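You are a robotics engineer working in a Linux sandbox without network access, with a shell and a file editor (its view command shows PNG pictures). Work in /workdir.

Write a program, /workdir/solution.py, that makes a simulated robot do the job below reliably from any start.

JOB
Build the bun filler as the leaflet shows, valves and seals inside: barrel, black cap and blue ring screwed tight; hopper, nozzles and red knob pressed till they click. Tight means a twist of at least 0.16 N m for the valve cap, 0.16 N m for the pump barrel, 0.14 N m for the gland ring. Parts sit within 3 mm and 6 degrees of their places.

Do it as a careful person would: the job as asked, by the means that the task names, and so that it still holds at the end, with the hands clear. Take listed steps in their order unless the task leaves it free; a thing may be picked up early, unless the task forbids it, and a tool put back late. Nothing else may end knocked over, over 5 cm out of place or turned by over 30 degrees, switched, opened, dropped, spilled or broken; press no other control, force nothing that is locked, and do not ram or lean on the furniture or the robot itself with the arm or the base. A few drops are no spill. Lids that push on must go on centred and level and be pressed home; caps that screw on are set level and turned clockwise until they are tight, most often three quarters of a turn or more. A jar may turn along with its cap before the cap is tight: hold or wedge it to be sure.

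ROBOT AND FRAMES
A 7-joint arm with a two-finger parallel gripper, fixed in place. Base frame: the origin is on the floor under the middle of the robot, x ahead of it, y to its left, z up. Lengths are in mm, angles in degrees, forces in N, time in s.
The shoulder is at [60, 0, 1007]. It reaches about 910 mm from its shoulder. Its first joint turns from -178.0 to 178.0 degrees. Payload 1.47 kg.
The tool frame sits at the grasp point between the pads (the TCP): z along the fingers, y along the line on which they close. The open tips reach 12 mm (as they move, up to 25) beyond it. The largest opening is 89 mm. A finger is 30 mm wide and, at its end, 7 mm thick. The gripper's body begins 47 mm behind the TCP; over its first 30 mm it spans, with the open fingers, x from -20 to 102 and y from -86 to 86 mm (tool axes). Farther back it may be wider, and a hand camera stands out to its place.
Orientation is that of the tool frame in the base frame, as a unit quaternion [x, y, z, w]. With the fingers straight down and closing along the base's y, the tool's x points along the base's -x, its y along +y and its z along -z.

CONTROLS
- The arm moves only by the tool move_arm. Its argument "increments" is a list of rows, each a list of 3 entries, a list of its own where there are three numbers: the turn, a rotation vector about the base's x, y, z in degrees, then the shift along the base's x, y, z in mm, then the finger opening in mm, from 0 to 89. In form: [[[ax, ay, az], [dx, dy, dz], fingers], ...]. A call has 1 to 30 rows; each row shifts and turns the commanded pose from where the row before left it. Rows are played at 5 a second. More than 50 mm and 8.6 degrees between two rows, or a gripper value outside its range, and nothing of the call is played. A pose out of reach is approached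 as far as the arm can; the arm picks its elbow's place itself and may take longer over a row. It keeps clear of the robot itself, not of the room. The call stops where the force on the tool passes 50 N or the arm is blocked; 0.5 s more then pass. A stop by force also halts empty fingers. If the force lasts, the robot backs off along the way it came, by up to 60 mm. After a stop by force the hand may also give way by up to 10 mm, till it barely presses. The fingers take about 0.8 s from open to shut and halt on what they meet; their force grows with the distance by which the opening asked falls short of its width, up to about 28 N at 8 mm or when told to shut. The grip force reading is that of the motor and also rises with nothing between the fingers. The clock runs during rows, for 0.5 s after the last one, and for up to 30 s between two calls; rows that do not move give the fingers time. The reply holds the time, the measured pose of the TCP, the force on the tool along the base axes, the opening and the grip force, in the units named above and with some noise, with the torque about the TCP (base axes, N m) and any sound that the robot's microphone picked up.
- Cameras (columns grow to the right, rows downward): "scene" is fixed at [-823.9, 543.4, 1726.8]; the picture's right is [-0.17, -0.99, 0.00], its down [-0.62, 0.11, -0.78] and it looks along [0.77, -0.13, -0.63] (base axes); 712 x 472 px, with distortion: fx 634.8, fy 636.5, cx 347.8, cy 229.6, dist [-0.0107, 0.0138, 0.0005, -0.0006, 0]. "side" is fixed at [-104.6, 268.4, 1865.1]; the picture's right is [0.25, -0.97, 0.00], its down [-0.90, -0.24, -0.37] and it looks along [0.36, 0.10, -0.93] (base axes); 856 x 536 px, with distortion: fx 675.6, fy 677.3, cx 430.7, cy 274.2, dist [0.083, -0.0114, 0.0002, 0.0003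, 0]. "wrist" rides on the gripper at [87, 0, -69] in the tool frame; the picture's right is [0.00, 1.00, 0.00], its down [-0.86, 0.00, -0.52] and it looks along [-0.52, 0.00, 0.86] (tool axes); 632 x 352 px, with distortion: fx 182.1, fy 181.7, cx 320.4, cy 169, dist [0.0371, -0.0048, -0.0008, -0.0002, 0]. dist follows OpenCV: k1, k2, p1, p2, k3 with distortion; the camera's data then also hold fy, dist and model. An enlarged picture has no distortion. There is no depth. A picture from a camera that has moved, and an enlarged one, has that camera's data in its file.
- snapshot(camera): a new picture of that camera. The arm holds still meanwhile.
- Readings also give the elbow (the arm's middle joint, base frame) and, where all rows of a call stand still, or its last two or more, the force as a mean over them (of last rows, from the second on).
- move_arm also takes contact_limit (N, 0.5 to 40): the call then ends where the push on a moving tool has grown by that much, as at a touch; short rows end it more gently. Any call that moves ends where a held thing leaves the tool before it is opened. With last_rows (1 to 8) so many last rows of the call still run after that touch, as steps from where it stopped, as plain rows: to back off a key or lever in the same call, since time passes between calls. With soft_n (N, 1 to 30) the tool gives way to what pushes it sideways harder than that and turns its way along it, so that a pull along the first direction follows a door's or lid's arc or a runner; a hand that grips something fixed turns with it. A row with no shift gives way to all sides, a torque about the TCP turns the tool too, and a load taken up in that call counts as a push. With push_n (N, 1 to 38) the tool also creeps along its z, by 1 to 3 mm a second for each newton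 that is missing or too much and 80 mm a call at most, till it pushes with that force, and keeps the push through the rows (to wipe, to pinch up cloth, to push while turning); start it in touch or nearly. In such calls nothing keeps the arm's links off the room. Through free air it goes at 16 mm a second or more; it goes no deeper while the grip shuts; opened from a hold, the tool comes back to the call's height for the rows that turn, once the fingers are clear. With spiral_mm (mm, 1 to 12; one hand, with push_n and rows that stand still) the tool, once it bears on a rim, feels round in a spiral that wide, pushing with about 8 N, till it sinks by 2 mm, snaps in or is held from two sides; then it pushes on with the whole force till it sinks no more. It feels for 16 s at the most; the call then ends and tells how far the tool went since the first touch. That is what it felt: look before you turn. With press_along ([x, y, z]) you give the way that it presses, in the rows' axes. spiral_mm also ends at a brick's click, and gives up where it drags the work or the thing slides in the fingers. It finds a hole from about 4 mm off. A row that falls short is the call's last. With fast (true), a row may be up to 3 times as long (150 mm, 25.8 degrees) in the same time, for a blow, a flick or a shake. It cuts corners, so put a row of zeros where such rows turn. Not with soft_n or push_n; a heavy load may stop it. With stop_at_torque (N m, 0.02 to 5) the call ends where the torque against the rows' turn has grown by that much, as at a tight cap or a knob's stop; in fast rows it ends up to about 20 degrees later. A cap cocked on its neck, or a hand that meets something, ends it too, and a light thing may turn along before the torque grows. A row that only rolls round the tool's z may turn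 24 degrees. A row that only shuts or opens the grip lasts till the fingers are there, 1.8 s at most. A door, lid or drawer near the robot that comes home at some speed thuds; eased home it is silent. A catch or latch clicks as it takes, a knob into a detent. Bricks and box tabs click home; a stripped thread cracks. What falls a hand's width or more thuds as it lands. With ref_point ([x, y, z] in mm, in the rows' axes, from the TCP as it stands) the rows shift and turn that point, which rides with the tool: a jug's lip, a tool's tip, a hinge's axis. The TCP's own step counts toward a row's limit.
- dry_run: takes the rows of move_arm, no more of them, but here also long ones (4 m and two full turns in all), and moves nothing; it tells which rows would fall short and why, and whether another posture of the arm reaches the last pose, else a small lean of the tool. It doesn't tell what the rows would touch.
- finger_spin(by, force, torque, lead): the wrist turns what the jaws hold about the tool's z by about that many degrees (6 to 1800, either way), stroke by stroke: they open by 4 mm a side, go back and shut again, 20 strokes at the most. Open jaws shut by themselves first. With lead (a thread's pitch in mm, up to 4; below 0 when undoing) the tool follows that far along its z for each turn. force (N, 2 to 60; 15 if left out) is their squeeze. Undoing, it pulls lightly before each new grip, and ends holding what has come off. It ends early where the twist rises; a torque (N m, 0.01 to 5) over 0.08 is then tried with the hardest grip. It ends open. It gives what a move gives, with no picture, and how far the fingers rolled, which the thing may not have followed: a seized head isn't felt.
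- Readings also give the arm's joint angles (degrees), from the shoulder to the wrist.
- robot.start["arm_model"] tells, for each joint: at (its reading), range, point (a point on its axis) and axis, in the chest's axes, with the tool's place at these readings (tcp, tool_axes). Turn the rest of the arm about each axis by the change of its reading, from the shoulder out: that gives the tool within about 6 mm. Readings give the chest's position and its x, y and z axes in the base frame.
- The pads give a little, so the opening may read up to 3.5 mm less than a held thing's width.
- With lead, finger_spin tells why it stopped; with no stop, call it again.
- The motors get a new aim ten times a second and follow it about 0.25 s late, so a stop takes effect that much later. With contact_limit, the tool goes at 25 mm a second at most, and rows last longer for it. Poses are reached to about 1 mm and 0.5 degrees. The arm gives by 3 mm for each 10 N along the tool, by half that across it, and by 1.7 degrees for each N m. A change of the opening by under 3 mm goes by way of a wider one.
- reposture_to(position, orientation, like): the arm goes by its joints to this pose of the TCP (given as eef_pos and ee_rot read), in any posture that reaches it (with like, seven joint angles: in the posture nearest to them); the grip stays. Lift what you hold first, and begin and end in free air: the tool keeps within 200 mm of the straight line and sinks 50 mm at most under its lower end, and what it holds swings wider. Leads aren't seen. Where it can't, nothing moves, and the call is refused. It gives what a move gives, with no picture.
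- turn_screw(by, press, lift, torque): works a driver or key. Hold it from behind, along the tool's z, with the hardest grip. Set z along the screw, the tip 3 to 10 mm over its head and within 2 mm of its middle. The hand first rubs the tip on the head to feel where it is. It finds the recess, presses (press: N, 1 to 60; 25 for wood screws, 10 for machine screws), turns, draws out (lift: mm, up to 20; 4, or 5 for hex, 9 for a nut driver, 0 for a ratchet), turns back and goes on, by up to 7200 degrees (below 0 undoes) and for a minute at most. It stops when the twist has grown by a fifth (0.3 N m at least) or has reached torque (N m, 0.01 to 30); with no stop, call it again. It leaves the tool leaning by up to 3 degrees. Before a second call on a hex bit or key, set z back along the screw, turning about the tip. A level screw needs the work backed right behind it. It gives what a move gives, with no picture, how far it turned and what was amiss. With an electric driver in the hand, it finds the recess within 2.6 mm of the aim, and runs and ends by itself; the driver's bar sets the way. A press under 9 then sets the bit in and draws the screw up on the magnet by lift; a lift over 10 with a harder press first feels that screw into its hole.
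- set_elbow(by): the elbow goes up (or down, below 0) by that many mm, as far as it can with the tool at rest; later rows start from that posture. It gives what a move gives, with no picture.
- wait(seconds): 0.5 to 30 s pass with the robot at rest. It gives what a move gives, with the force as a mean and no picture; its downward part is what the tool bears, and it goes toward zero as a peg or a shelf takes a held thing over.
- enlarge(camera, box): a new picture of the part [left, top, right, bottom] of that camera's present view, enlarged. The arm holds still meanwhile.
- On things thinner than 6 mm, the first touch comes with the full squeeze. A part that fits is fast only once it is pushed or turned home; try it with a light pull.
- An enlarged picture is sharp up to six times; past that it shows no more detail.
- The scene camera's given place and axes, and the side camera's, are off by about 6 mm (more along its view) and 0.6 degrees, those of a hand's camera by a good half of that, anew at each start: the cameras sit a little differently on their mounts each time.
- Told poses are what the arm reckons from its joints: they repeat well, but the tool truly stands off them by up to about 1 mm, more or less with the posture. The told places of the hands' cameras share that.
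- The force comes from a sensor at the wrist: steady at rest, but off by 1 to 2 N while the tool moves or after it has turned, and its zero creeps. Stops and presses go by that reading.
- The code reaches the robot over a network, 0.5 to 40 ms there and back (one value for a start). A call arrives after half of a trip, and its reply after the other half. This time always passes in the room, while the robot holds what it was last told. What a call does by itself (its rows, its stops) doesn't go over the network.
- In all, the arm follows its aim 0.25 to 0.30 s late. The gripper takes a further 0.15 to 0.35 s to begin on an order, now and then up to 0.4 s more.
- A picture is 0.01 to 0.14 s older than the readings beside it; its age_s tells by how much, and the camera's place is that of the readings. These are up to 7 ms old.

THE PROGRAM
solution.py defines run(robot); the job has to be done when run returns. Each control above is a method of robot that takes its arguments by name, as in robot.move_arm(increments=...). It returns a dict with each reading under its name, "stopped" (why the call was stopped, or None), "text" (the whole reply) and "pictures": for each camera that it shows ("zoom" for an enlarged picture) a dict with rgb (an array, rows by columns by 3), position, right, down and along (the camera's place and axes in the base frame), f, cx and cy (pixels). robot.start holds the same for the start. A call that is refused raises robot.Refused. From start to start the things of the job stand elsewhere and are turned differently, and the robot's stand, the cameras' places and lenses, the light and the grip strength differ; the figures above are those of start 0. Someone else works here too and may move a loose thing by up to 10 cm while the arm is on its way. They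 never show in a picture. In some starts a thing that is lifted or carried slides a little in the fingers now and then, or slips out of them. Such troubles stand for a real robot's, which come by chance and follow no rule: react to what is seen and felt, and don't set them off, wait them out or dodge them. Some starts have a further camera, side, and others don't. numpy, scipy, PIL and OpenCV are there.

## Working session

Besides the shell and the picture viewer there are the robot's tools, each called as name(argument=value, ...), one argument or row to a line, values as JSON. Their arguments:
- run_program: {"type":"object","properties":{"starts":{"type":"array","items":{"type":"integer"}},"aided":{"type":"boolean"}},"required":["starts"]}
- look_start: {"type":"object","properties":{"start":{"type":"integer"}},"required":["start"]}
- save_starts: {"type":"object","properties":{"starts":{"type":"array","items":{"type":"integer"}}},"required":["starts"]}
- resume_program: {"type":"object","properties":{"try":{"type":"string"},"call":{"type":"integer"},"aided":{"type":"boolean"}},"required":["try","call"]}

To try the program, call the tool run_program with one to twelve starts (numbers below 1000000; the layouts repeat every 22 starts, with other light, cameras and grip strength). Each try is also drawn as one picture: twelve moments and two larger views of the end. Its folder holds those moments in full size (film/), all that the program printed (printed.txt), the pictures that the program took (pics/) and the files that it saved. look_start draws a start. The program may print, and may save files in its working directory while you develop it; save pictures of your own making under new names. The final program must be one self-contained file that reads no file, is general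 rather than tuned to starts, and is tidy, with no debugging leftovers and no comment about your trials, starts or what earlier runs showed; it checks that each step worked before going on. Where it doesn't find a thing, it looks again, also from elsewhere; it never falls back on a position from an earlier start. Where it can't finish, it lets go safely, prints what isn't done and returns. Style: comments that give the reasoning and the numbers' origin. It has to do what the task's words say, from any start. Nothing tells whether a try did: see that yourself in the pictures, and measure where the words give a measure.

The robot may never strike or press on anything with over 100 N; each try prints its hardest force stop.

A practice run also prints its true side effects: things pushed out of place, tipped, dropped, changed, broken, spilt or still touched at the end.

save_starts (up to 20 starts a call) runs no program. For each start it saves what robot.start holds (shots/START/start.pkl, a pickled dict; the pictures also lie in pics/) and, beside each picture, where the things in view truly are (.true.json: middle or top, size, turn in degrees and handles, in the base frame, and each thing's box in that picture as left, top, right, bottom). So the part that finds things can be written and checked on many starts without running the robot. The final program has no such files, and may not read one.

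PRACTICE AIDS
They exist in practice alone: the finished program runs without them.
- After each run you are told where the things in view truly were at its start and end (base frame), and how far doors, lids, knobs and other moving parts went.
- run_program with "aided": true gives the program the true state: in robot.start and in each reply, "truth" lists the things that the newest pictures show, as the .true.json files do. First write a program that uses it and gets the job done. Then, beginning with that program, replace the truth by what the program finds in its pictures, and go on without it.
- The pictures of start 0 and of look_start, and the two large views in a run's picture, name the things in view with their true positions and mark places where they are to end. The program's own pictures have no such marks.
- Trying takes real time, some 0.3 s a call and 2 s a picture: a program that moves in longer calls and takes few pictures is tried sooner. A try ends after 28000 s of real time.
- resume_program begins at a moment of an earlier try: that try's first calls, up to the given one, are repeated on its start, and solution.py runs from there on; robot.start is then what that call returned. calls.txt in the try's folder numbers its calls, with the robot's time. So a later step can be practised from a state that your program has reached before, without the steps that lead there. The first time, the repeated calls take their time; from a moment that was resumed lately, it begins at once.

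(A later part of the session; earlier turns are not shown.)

```bash
cd /workdir && wc -l src/*.py; tail -3 runs/011_start2/calls.txt | cut -c1-200; awk '/STEP 0/{p=1} /STEP 1/{p=0} p||/calibrate|table_az|END|DONE|DRY/' runs/011_start2/log.txt | cut -c1-210
```

```text
  203 src/a_head.py
  125 src/b_shapes.py
  221 src/c_arm.py
  330 src/d_vision.py
  134 src/e_room.py
  145 src/f_plan.py
   25 src/g_steps.py
  355 src/h_handler.py
  209 src/i_build.py
 1747 total
171 235.3 s dry_run
172 236.8 s move_arm
173 238.8 s move_arm
   1    0.8  > table_azimuth 49.92780320875556 cpu 0.0
  64   46.1   fit#1 calibrate base pics 21 score 0.64 moved [2.8, 3.5, -0.8] foot [311.1, 418.2, 739.2] tilt 0.0 ERR [-0.0, 1.1, -0.4] true tilt 0
  76   84.9   fit#5 calibrate base pics 25 score 0.65 moved [-0.8, -1.7, 0.5] foot [310.3, 416.5, 739.6] tilt 0.0 ERR [-0.8, -0.7, 0.0] true tilt 0
  76   84.9 ==== STEP 0 inlet valve
  78  116.3     . move_a 26 [499.4, 159.8, 933.4] F [-1.6, 1.3, 0.4] w 88.8 0.0 q [26, 12, -8, 105, 4, 76, 9]
  82  118.5     . move_a 7 [524.5, -49.8, 933.6] F [-1.3, 1.3, 0.5] w 88.8 0.0 q [11, 12, -17, 105, 0, 76, -13]
  84  118.5   fit#9 inspect valve pics [25, 27] score 0.69 moved [-0.1, -0.1, 0.6] foot [504.3, 53.3, 740.3] tilt 0.4 ERR [-0.8, -0.8, 0.8] true tilt 0
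  84  118.5   fit#10 inspect valve pics [25, 27] score 0.36 moved [1.0, 0.1, -1.1] foot [504.3, 53.4, 774.7] tilt 176.1 ERR [0.4, -0.6, -0.9] true tilt 0
  84  118.5  > to_seat p0 g[0.0, 0.0, 49.9] c0.0 take [7.0, 448.0, 790.0, 0.0, -0.0, 0.0] o28 c0.0 put [63.0, 425.0, 838.0, -0.0, 0.0, 0.0] o28 c0.7 cpu 0.4
  86  121.7     . move_a 5 [504.3, 54.0, 898.2] F [-1.1, 1.7, -0.1] w 28.3 0.2 q [19, 1, -11, 127, 0, 51, 0]
  87  124.8     . move_a 13 cont=6 [504.8, 54.3, 833.4] F [-0.3, -0.2, 0.3] w 28.3 0.1 q [18, 8, -11, 131, 2, 41, -1]
  88  124.8   fit#11 take valve pics [29] score 0.69 moved [0.1, 0.3, -0.0] foot [504.4, 53.6, 740.3] tilt 0.4 ERR [-0.7, -0.5, 0.8] true tilt 0
  89  127.2     . move_a 9 cont=6 [504.5, 53.7, 790.1] F [0.0, -0.1, -0.6] w 28.3 0.0 q [17, 13, -10, 132, 4, 34, -2]
  90  128.0     . move_a 1 [505.5, 54.7, 792.5] F [0.6, 0.0, -0.1] w 28.3 0.1 q [17, 13, -10, 132, 4, 34, -2]
  91  128.8     . move_a 1 [504.3, 53.2, 792.2] F [-0.3, -0.6, -0.6] w 28.3 0.1 q [17, 13, -10, 132, 3, 34, -2]
  92  129.5     . move_a 1 [504.4, 53.4, 792.3] F [0.1, -0.2, 0.1] w 28.3 0.0 q [17, 13, -10, 133, 4, 34, -3]
  93  130.3     . move_a 1 [504.6, 53.5, 790.1] F [-0.1, -0.2, 0.0] w 28.3 0.1 q [17, 13, -10, 133, 4, 34, -3]
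  94  131.8     . move_a 2 [504.6, 53.5, 790.1] F [0.0, -0.1, -0.1] w 12.0 22.5 q [17, 13, -10, 133, 4, 34, -3]
  95  133.6     . move_a 6 cont=10 [504.5, 53.6, 815.3] F [0.0, -0.3, -0.7] w 12.0 22.2 q [17, 10, -10, 132, 3, 38, -2]
  97  137.2     . move_a 14 [253.6, 379.4, 937.5] F [0.4, -0.3, -0.9] w 12.0 21.8 q [43, -6, 18, 128, 2, 57, -2]
  98  137.2   fit#12 hover base pics [30] score 0.65 moved [-0.1, -0.2, 0.0] foot [310.2, 416.3, 739.6] tilt 0.0 ERR [-0.9, -0.9, 0.1] true tilt 0
  99  137.2   fit#13 check_hold valve pics [31] score 0.57 moved [0.0, -0.4, -0.3] foot [252.9, 378.6, 887.7] tilt 1.1 ERR [0.0, -1.3, 0.2] true tilt 0
  99  137.2  > check_hold in hand [-0.5, 0.1, 0.1] axis [0.7, 0.2, -0.0] cpu 0.0
 100  140.7     . move_a 14 cont=6 [253.2, 378.8, 872.0] F [-0.2, -0.2, -0.1] w 12.0 21.9 q [43, -1, 19, 135, 0, 44, 0]
 101  140.7   fit#14 check_hold valve pics [32] score 0.56 moved [-0.0, -0.1, -0.1] foot [253.4, 379.0, 822.0] tilt 0.1 ERR [-0.7, -1.2, 0.4] true tilt 1
 101  140.7  > check_hold in hand [-0.6, 0.1, 0.2] axis [0.8, 0.3, -0.0] cpu 0.0
 101  140.7   fit#15 line_up base pics [32] score 0.57 moved [0.2, -0.2, 0.1] foot [310.5, 416.0, 739.7] tilt 0.0 ERR [-0.7, -1.1, 0.2] true tilt 0
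 102  141.7     . move_a 2 cont=6 [253.5, 378.9, 864.5] F [0.2, -0.2, 0.0] w 12.0 22.1 q [43, 0, 19, 136, 0, 43, 0]
 103  142.5     . move_a 1 [253.4, 378.7, 865.5] F [0.4, -0.3, 0.0] w 12.0 22.5 q [43, 0, 19, 135, 0, 43, 0]
 104  143.2     . move_a 1 [253.4, 378.7, 865.4] F [0.2, -0.3, 0.0] w 12.0 22.1 q [43, 0, 19, 135, 0, 43, 0]
 105  144.0     . move_a 1 [253.6, 379.2, 866.5] F [0.7, 0.1, -0.5] w 12.0 21.8 q [43, 0, 19, 135, 0, 44, 0]
 106  145.5     . move_a 5 cont=4 [252.2, 378.2, 857.9] F [-0.5, -0.2, 0.0] w 12.0 22.1 q [43, 0, 19, 136, 0, 42, 0]
 107  147.1     . move_a 5 cont=4 [252.8, 378.6, 850.2] F [0.0, 0.0, -0.4] w 12.0 22.2 q [43, 1, 19, 136, -1, 41, 1]
 108  148.7     . move_a 5 cont=4 [253.1, 378.9, 842.6] F [-0.1, -0.8, 0.6] w 12.0 21.8 q [43, 2, 19, 137, -1, 39, 1]
 109  149.8     . move_a 3 cont=4 [253.1, 378.6, 837.5] F [-0.2, 0.2, 0.0] w 12.0 22.1 q [43, 3, 19, 137, -2, 38, 1]
 109  149.8  > lower short -0.4 off [-0.0, -0.1] cpu 0.0
 110  151.2     . move_a 2 [253.1, 378.6, 837.5] F [-0.3, 0.0, -0.1] w 27.6 0.0 q [43, 2, 19, 137, -2, 38, 1]
 111  152.9     . move_a 6 [252.2, 377.9, 883.5] F [-0.4, -0.2, 0.4] w 27.6 0.0 q [43, -2, 19, 135, 0, 46, 0]
 113  154.6     . move_a 5 [218.3, 309.6, 975.8] F [0.0, -0.2, -0.4] w 27.6 0.1 q [51, -36, 10, 151, 8, 50, -6]
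 117  156.4     . move_a 6 [351.7, 337.4, 971.1] F [0.1, -0.1, 0.3] w 27.6 0.1 q [42, 6, 8, 106, -3, 80, -10]
 119  156.4   fit#16 inspect valve pics [33, 35] score 0.68 moved [1.4, 0.5, 0.3] foot [255.9, 379.4, 778.1] tilt 3.3 ERR [0.8, -1.1, 0.5] true tilt 0
 119  156.4   fit#17 inspect valve pics [33, 35] score 0.68 moved [1.4, 0.5, 0.3] foot [255.9, 379.4, 778.1] tilt 3.3 ERR [0.8, -1.1, 0.5] true tilt 0
 119  156.4   fit#18 inspect valve pics [33, 35] score 0.49 moved [-1.1, -0.3, 1.7] foot [250.8, 378.4, 790.9] tilt 5.2 ERR [-1.7, -1.8, 13.2] true tilt 0
 119  156.4   fit#19 inspect valve pics [33, 35] score 0.53 moved [0.9, -0.4, -4.5] foot [255.7, 378.1, 796.0] tilt 4.0 ERR [0.3, -1.9, 18.4] true tilt 0
 119  156.4   fit#20 inspect valve pics [33, 35] score 0.40 moved [-0.6, -0.7, -1.5] foot [251.8, 377.5, 810.2] tilt 3.6 ERR [-1.2, -2.3, 32.6] true tilt 0
 119  156.4  > to_seat None cpu 6.2
 119  156.4  > aside None cpu 33.2
 119  156.4 PRINT At the inlet valve: the hand can't get at the valve.
 121  188.2     . move_a 5 [262.3, 394.2, 991.0] F [-0.1, 0.2, 0.1] w 27.6 0.1 q [48, 5, 14, 104, -1, 83, 0]
 125  190.4     . move_a 8 [195.4, 263.3, 989.8] F [-0.2, 0.4, -0.5] w 27.6 0.0 q [54, -63, 7, 168, 11, 47, -8]
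 127  190.4   fit#21 inspect valve pics [37, 39] score 0.66 moved [-1.0, -0.8, -0.5] foot [253.8, 378.2, 777.5] tilt 0.6 ERR [-0.2, -1.8, -0.0] true tilt 0
 127  190.4   fit#22 inspect valve pics [37, 39] score 0.66 moved [0.5, -0.2, -0.2] foot [253.9, 378.4, 777.5] tilt 0.4 ERR [-0.1, -1.7, -0.0] true tilt 0
 127  190.4   fit#23 inspect valve pics [37, 39] score 0.48 moved [-0.7, -3.4, 0.9] foot [253.5, 375.1, 790.0] tilt 2.2 ERR [-1.3, -5.0, 12.4] true tilt 0
 127  190.4   fit#24 inspect valve pics [37, 39] score 0.27 moved [1.2, 0.3, 1.6] foot [253.3, 376.9, 802.1] tilt 7.5 ERR [0.6, -1.3, 24.4] true tilt 0
 127  190.4   fit#25 inspect valve pics [37, 39] score 0.12 moved [-1.6, -0.9, 2.4] foot [252.7, 376.2, 814.2] tilt 5.4 ERR [-2.2, -2.5, 36.5] true tilt 0
 127  190.4   DONE inlet valve [0.5, -0.2, 0.6]
 170  234.8   DONE outlet valve [0.6, 1.0, 0.1]
 173  238.8 END real 353 cpu 93
```

```bash
cd /workdir && cat build.sh && cat src/a_head.py src/b_shapes.py
```

```text
#!/bin/bash
# ./build.sh final | ./build.sh [python lines appended after the trace]
cd /workdir
if [ "$1" = final ]; then cat src/*.py > solution.py; else { cat src/*.py dev/trace.py; echo "$1"; } > solution.py; fi
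python -m py_compile solution.py && rm -rf __pycache__ && wc -l solution.py
"""Builds the bun filler."""

import re
from collections import namedtuple
from functools import lru_cache
from itertools import islice, product

import cv2
import numpy as np
from scipy.spatial import ConvexHull, cKDTree
from scipy.spatial.transform import Rotation

# ----------------------------------------------------------------------------------------
# Geometry. Lengths are mm, angles degrees, poses 4 x 4 matrices.
# ----------------------------------------------------------------------------------------

UP = np.array([0.0, 0.0, 1.0])
norm = np.linalg.norm


def unit(v):
    v = np.asarray(v, float)
    return v / np.maximum(norm(v, axis=-1, keepdims=True), 1e-12)


def wrap(angle):
    return (angle + 180.0) % 360.0 - 180.0


def level(azimuth):
    """The horizontal unit vector of that azimuth."""
    return np.array([np.cos(np.radians(azimuth)), np.sin(np.radians(azimuth)), 0.0])


def azimuth_of(v):
    return float(np.degrees(np.arctan2(v[1], v[0])))


def angle_between(a, b):
    return float(np.degrees(np.arccos(np.clip(unit(a) @ unit(b), -1, 1))))


def turn(vector):
    """Rotation matrix of a rotation vector."""
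    return cv2.Rodrigues(np.radians(np.asarray(vector, float)))[0]


def turn_vector(matrix):
    return Rotation.from_matrix(matrix[:3, :3]).as_rotvec(degrees=True)


def swing(a, b):
    """The least rotation that takes direction a to direction b."""
    return turn(unit(np.cross(a, b)) * angle_between(a, b))


def pose(position=(0, 0, 0), rotation=None):
    result = np.eye(4)
    result[:3, 3] = position
    if rotation is not None:
        result[:3, :3] = rotation
    return result


def inverse(frame):
    return pose(-frame[:3, :3].T @ frame[:3, 3], frame[:3, :3].T)


def apply(frame, points):
    return np.asarray(points, float) @ frame[:3, :3].T + frame[:3, 3]


def shifted(frame, shift):
    return pose(frame[:3, 3] + shift, frame[:3, :3])


def turned_about(point, rotation):
    """The motion that turns things about a point."""
    return pose(point - rotation @ point, rotation)


def within_hull(corners, points, margin=0.0):
    """Which points lie, seen from above, inside the convex hull of the corners or a margin round it."""
    sides = ConvexHull(corners[:, :2]).equations
    return np.all([points[:, :2] @ side[:2] + side[2] < margin for side in sides], 0)


class Lathe:
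    """A solid of revolution about an upright axis, given by its section as (radius, height)."""

    def __init__(self, section, at=(0, 0)):
        self.section = np.array(section, float)
        self.at = np.array([at[0], at[1], 0.0])

    def lines(self, eye, spacing):
        """Points and tangents of its circular edges and of its outline as seen from the eye."""
        eye = eye - self.at
        points, tangents = [], []
        for r, z in self.section[self.section[:, 0] > 0]:
            a = np.linspace(0, 2 * np.pi, max(8, int(2 * np.pi * r / spacing)), endpoint=False)
            points.append(np.stack([r * np.cos(a), r * np.sin(a), np.full(len(a), z)], 1))
            tangents.append(np.stack([-np.sin(a), np.cos(a), 0 * a], 1))
        for (r0, z0), (r1, z1) in zip(self.section, np.roll(self.section, -1, 0)):
            if z1 - z0 < 2:
                continue
            # A cone's outline runs where its tangent plane passes through the eye.
            cosine = (r0 + (r1 - r0) * (eye[2] - z0) / (z1 - z0)) / max(norm(eye[:2]), 1e-6)
            if abs(cosine) >= 1:
                continue
            count = max(1, int((z1 - z0) / spacing))
            s = (np.arange(count)[:, None] + 0.5) / count
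            for side in (-1, 1):
                out = level(azimuth_of(eye) + side * np.degrees(np.arccos(cosine)))
                start, end = r0 * out + z0 * UP, r1 * out + z1 * UP
                points.append(start + s * (end - start))
                tangents.append(np.tile(unit(end - start), (count, 1)))
        return np.vstack(points) + self.at, np.vstack(tangents)

    def hides(self, points, rays):
        """Whether the solid lies across each ray (unit length, from a point toward the eye)."""
        p = (points - self.at)[:, None, :]
        d = rays[:, None, :]
        (r0, z0), (r1, z1) = self.section.T, np.roll(self.section, -1, 0).T
        dr, dz = r1 - r0, np.where(z1 == z0, 1e-3, z1 - z0)
        # Each piece of the section sweeps the cone r dz = r0 dz + dr (z - z0).
        m, n = r0 * dz + dr * (p[..., 2] - z0), dr * d[..., 2]
        a = dz ** 2 * (d[..., :2] ** 2).sum(-1) - n * n + 1e-15
        b = dz ** 2 * (p[..., :2] * d[..., :2]).sum(-1) - m * n
        c = dz ** 2 * (p[..., :2] ** 2).sum(-1) - m * m
        square = b * b - a * c
        hidden = np.zeros(len(points), bool)
        for sign in (-1, 1):
            t = (-b + sign * np.sqrt(np.maximum(square, 0))) / a
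            s = (p[..., 2] + t * d[..., 2] - z0) / dz
            hidden |= ((square > 0) & (t > 0.3) & (s >= 0) & (s <= 1)).any(1)
        return hidden

    def skin(self, spacing):
        """Points all over its surface."""
        points = []
        for a, b in zip(self.section, np.roll(self.section, -1, 0)):
            for r, z in np.linspace(a, b, int(norm(b - a) / spacing) + 1, endpoint=False):
                t = np.linspace(0, 2 * np.pi, int(2 * np.pi * r / spacing) + 1, endpoint=False)
                points.append(np.stack([r * np.cos(t), r * np.sin(t), np.full(len(t), z)], 1))
        return np.vstack(points) + self.at

    def distance(self, points):
        """Distance of points from the solid, below 0 inside."""
        p = np.stack([norm((points - self.at)[:, :2], axis=1), points[:, 2]], 1)[:, None] - self.section
        side = np.roll(self.section, -1, 0) - self.section
        along = np.clip((p * side).sum(2) / (side * side).sum(1), 0, 1)
        gap = norm(p - along[..., None] * side, axis=2).min(1)
        # From inside, a way straight outward crosses the section's outline an odd number of times.
        s = p[..., 1] / np.where(side[:, 1] == 0, 1e-9, side[:, 1])
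        crossed = ((p[..., 1] >= 0) != (p[..., 1] >= side[:, 1])) & (s * side[:, 0] > p[..., 0])
        return np.where(crossed.sum(1) % 2, -gap, gap)


class Box:
    """A block between two corners; it answers the same questions as a Lathe."""

    def __init__(self, low, high):
        self.low, self.high = np.minimum(low, high) * 1.0, np.maximum(low, high) * 1.0

    def lines(self, eye, spacing):
        points, tangents = [], []
        size = self.high - self.low
        for k in range(3):
            count = max(1, int(size[k] / spacing))
            s = (np.arange(count) + 0.5) / count
            for i, j in ((0, 0), (0, 1), (1, 0), (1, 1)):
                points.append(self.low + size * np.roll(np.stack([s, 0 * s + i, 0 * s + j], 1), k, 1))
                tangents.append(np.tile(np.eye(3)[k], (count, 1)))
        return np.vstack(points), np.vstack(tangents)

    def hides(self, points, rays):
        rays = np.where(np.abs(rays) < 1e-9, 1e-9, rays)
        a, b = (self.low - points) / rays, (self.high - points) / rays
        return np.maximum(a, b).min(1) - np.maximum(np.minimum(a, b).max(1), 0) > 0.3

    def skin(self, spacing):
        axes = [np.linspace(a, b, int((b - a) / spacing) + 2) for a, b in zip(self.low, self.high)]
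        grid = np.stack(np.meshgrid(*axes), -1).reshape(-1, 3)
        return grid[((grid == self.low) | (grid == self.high)).any(1)]

    def distance(self, points):
        d = np.maximum(self.low - points, points - self.high)
        return norm(np.maximum(d, 0), axis=1) + np.minimum(d.max(1), 0)


def hidden_by(solids, points, eye):
    rays = unit(eye - points)
    hidden = np.zeros(len(points), bool)
    for solid in solids:
        hidden |= solid.hides(points, rays)
    return hidden


def visible_lines(solids, eye, spacing):
    """The edges of a shape (a list of solids) that the eye sees, all in the shape's frame."""
    points, tangents = map(np.vstack, zip(*(solid.lines(eye, spacing) for solid in solids)))
    seen = ~hidden_by(solids, points, eye)
    return points[seen], tangents[seen]


# ----------------------------------------------------------------------------------------
# The things. Sizes are measured from enlarged pictures. Each thing's origin is the middle
# of its foot and its z is up when it stands as the leaflet shows it.
# ----------------------------------------------------------------------------------------

TABLE = 740.0  # height of the table top
BOARD = 8.0  # thickness of the two grey boards
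SEAL_REST = 7.0  # the seals wait on little rests on a board

# Axes of the base's five ports, in the base's own frame.
INLET, PUMP, OUTLET = (-66, 17), (20, 17), (86, 17)
SPIGOTS = ((34, -37), (90, -37))

# Where the pads may bear on a part: from which height to which, how thick it is there (a cone:
# at both ends), how far off its axis that is, and how much worse it is than a good hold.
Hold = namedtuple("Hold", "low high width side handicap", defaults=(0, 0))


class Kind:
    """A sort of thing: how it looks and, for a part, how it is held.

    colour, probe: its colour class, and a point of it that shows that colour from all sides.
    squeeze: by how much the opening asked falls short of the width (8 mm is the full force).
    lying: tilt of its axis and height of its origin when it lies on its side.
    """

    def __init__(self, name, solids, colour, probe, holds=(), squeeze=10, lying=None):
        self.name, self.solids, self.colour, self.probe = name, solids, colour, np.array(probe)
        self.holds, self.squeeze, self.lying = holds, squeeze, lying
        self.skin = np.vstack([solid.skin(3 if holds else 6) for solid in solids])
        self.bounds = Box(self.skin.min(0), self.skin.max(0))
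        self.girth, _, self.height = self.bounds.high
        self.middle = self.height / 2 * UP
        self.radius = norm(self.skin - self.middle, axis=1).max()


BASE = Kind("base", [
    Box((-120, -61, 0), (120, 60, 6)),
    Box((-98, -13, 6), (111.8, 46.8, 37.3)),
    Box((18.3, -54.6, 6), (105.7, -13, 29.4)),
    Lathe([(21.8, 37.8), (21.8, 72), (19.6, 72), (18.3, 70.7), (18.3, 56), (8.8, 56),
           (7.9, 55.1), (7.9, 38)], INLET),
    Lathe([(21.6, 37.8), (21.6, 54), (19.6, 54), (18.3, 52.7), (18.3, 38)], PUMP),
    Lathe([(16, 37.8), (16, 52), (12.7, 52), (12.7, 60.6), (11.5, 61.8), (8.8, 61.8),
           (7.9, 60.9), (7.9, 38)], OUTLET),
    *(Lathe([(0, 30), (4.9, 30), (4.9, 40.8), (3.7, 42), (0, 42)], at) for at in SPIGOTS),
], "pale", (0, 17, 38))


def holder(at, inner, outer):
    """A ring or a peg, 10 mm high, on a board."""
    return Lathe([(inner, BOARD), (outer, BOARD), (outer, BOARD + 10), (inner, BOARD + 10)], at)


PLATE = Box((-128, -133, 0), (128, 133, BOARD))
FITTINGS_BOARD = Kind("fittings board", [
    PLATE, holder((10, 80), 15.5, 20), holder((-85, -105), 8.5, 13), holder((-25, -105), 8.5, 13),
    holder((40, -105), 0, 4.5), holder((95, -105), 0, 4.5)], "grey", (0, -120, BOARD))
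PARTS_BOARD = Kind("parts board", [
    PLATE, holder((-55, 60), 19, 26),
    *(Box((x - 3, -109, BOARD), (x + 3, -91, BOARD + SEAL_REST)) for x in (-37, -13, 43, 67)),
], "grey", (0, -120, BOARD))
SUPPORTS = (BASE, FITTINGS_BOARD, PARTS_BOARD)
# An A3 sheet that leans back by 30 degrees, with its lower edge on a foot 4.5 mm high.
LEAFLET = Kind("leaflet", [Box((-210, 0, 0), (210, 1, 297))], "pale", (0, 0, 15), lying=(30, 4.5))

VALVE = Kind("valve", [Lathe([
    (0, 0), (6.3, 0), (7.3, 1), (7.3, 14), (6, 16), (6, 35), (5, 36), (0, 36)])],
    "blue", (0, 0, 14), [Hold(25, 36, 12)], lying=(93, 7.3))
CAP = Kind("black cap", [Lathe([
    (13.5, 0), (16.4, 0), (16.4, 27.8), (14.1, 30), (0, 30), (0, 25), (13.5, 25)])],
    "dark", (0, 0, 8), [Hold(10, 28, 32.8)], lying=(90, 16.4))
SEAL = Kind("seal", [Lathe([
    (12.1, 0), (16.5, 0), (17.5, 1), (17.5, 5), (16.5, 6), (12.1, 6)])],
    "red", (15, 0, 3), [Hold(0.3, 6, 35)], squeeze=3.5)
BARREL = Kind("barrel", [Lathe([
    (15, 0), (17.4, 0), (17.4, 10), (21.3, 10), (21.3, 24.8), (17, 26.4), (17, 90), (15, 90)])],
    "steel", (0, 0, 45), [Hold(60, 90, 34)], lying=(93, 21.8))
PISTON = Kind("piston", [Lathe([
    (0, 0), (14.3, 0), (14.3, 16.2), (5.9, 16.2), (5.9, 115), (4, 115), (4, 124), (3, 125),
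    (0, 125)])],
    "steel", (0, 0, 50), [Hold(94, 115, 11.8)], lying=(95, 15.5))
GLAND = Kind("blue ring", [Lathe([
    (17.8, 0), (21.9, 0), (21.9, 14.7), (20.7, 16), (6.6, 16), (6.6, 11), (17.8, 11)])],
    "blue", (13, 0, 12), [Hold(2.5, 15, 43.8)], lying=(90, 21.9))
KNOB = Kind("red knob", [Lathe([
    (4.8, 0), (15, 0), (15.9, 1), (15.9, 18.8), (13, 23.8), (0, 25), (0, 10), (4.8, 10)])],
    "red", (0, 0, 14), [Hold(4, 19, 31.8)], lying=(90, 15.9))
# Too wide for the hand, the hopper is pinched by its wall; out of reach there, by its flange.
HOPPER = Kind("hopper", [Lathe([
    (13.5, 0), (17.6, 0), (17.6, 10), (21.6, 10), (21.6, 15), (17.8, 15), (17.8, 30), (56, 74),
    (56, 110), (53.2, 110), (53.2, 75), (13.5, 30)])],
    "steel", (0, 0, 60), [
        Hold(86, 110, 7, 54), Hold(86, 110, 7, -54), Hold(10, 15, 43.2, handicap=10)], lying=(63, 15.7))
LID = Kind("lid", [Lathe([
    (0, 0), (51, 0), (51, 8), (57, 8), (57, 10.5), (8.4, 10.5), (8.4, 19.3), (12.9, 20.3),
    (12.9, 31), (10.9, 33), (0, 33)])],
    "dark", (0, 0, 25), [Hold(17, 31, 25.8)])
NOZZLE = Kind("nozzle", [Lathe([
    (0, 0), (9.8, 0), (9.8, 15.3), (6.8, 17.5), (3, 74), (0, 74)])],
    "steel", (0, 0, 16), [Hold(22, 60, (13, 8))], lying=(96.5, 11.5))

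PARTS = {HOPPER: 1, LID: 1, GLAND: 1, KNOB: 1, SEAL: 2, BARREL: 1, PISTON: 1, VALVE: 2, CAP: 1,
         NOZZLE: 2}


class Thing:
    """One thing in the room, and where it was last seen."""

    def __init__(self, kind, frame, score=0.0):
        self.kind, self.frame, self.score = kind, frame, score

    @property
    def foot(self):
        return self.frame[:3, 3]

    @property
    def axis(self):
        return self.frame[:3, 2]

    @property
    def middle(self):
        return apply(self.frame, self.kind.middle)
```

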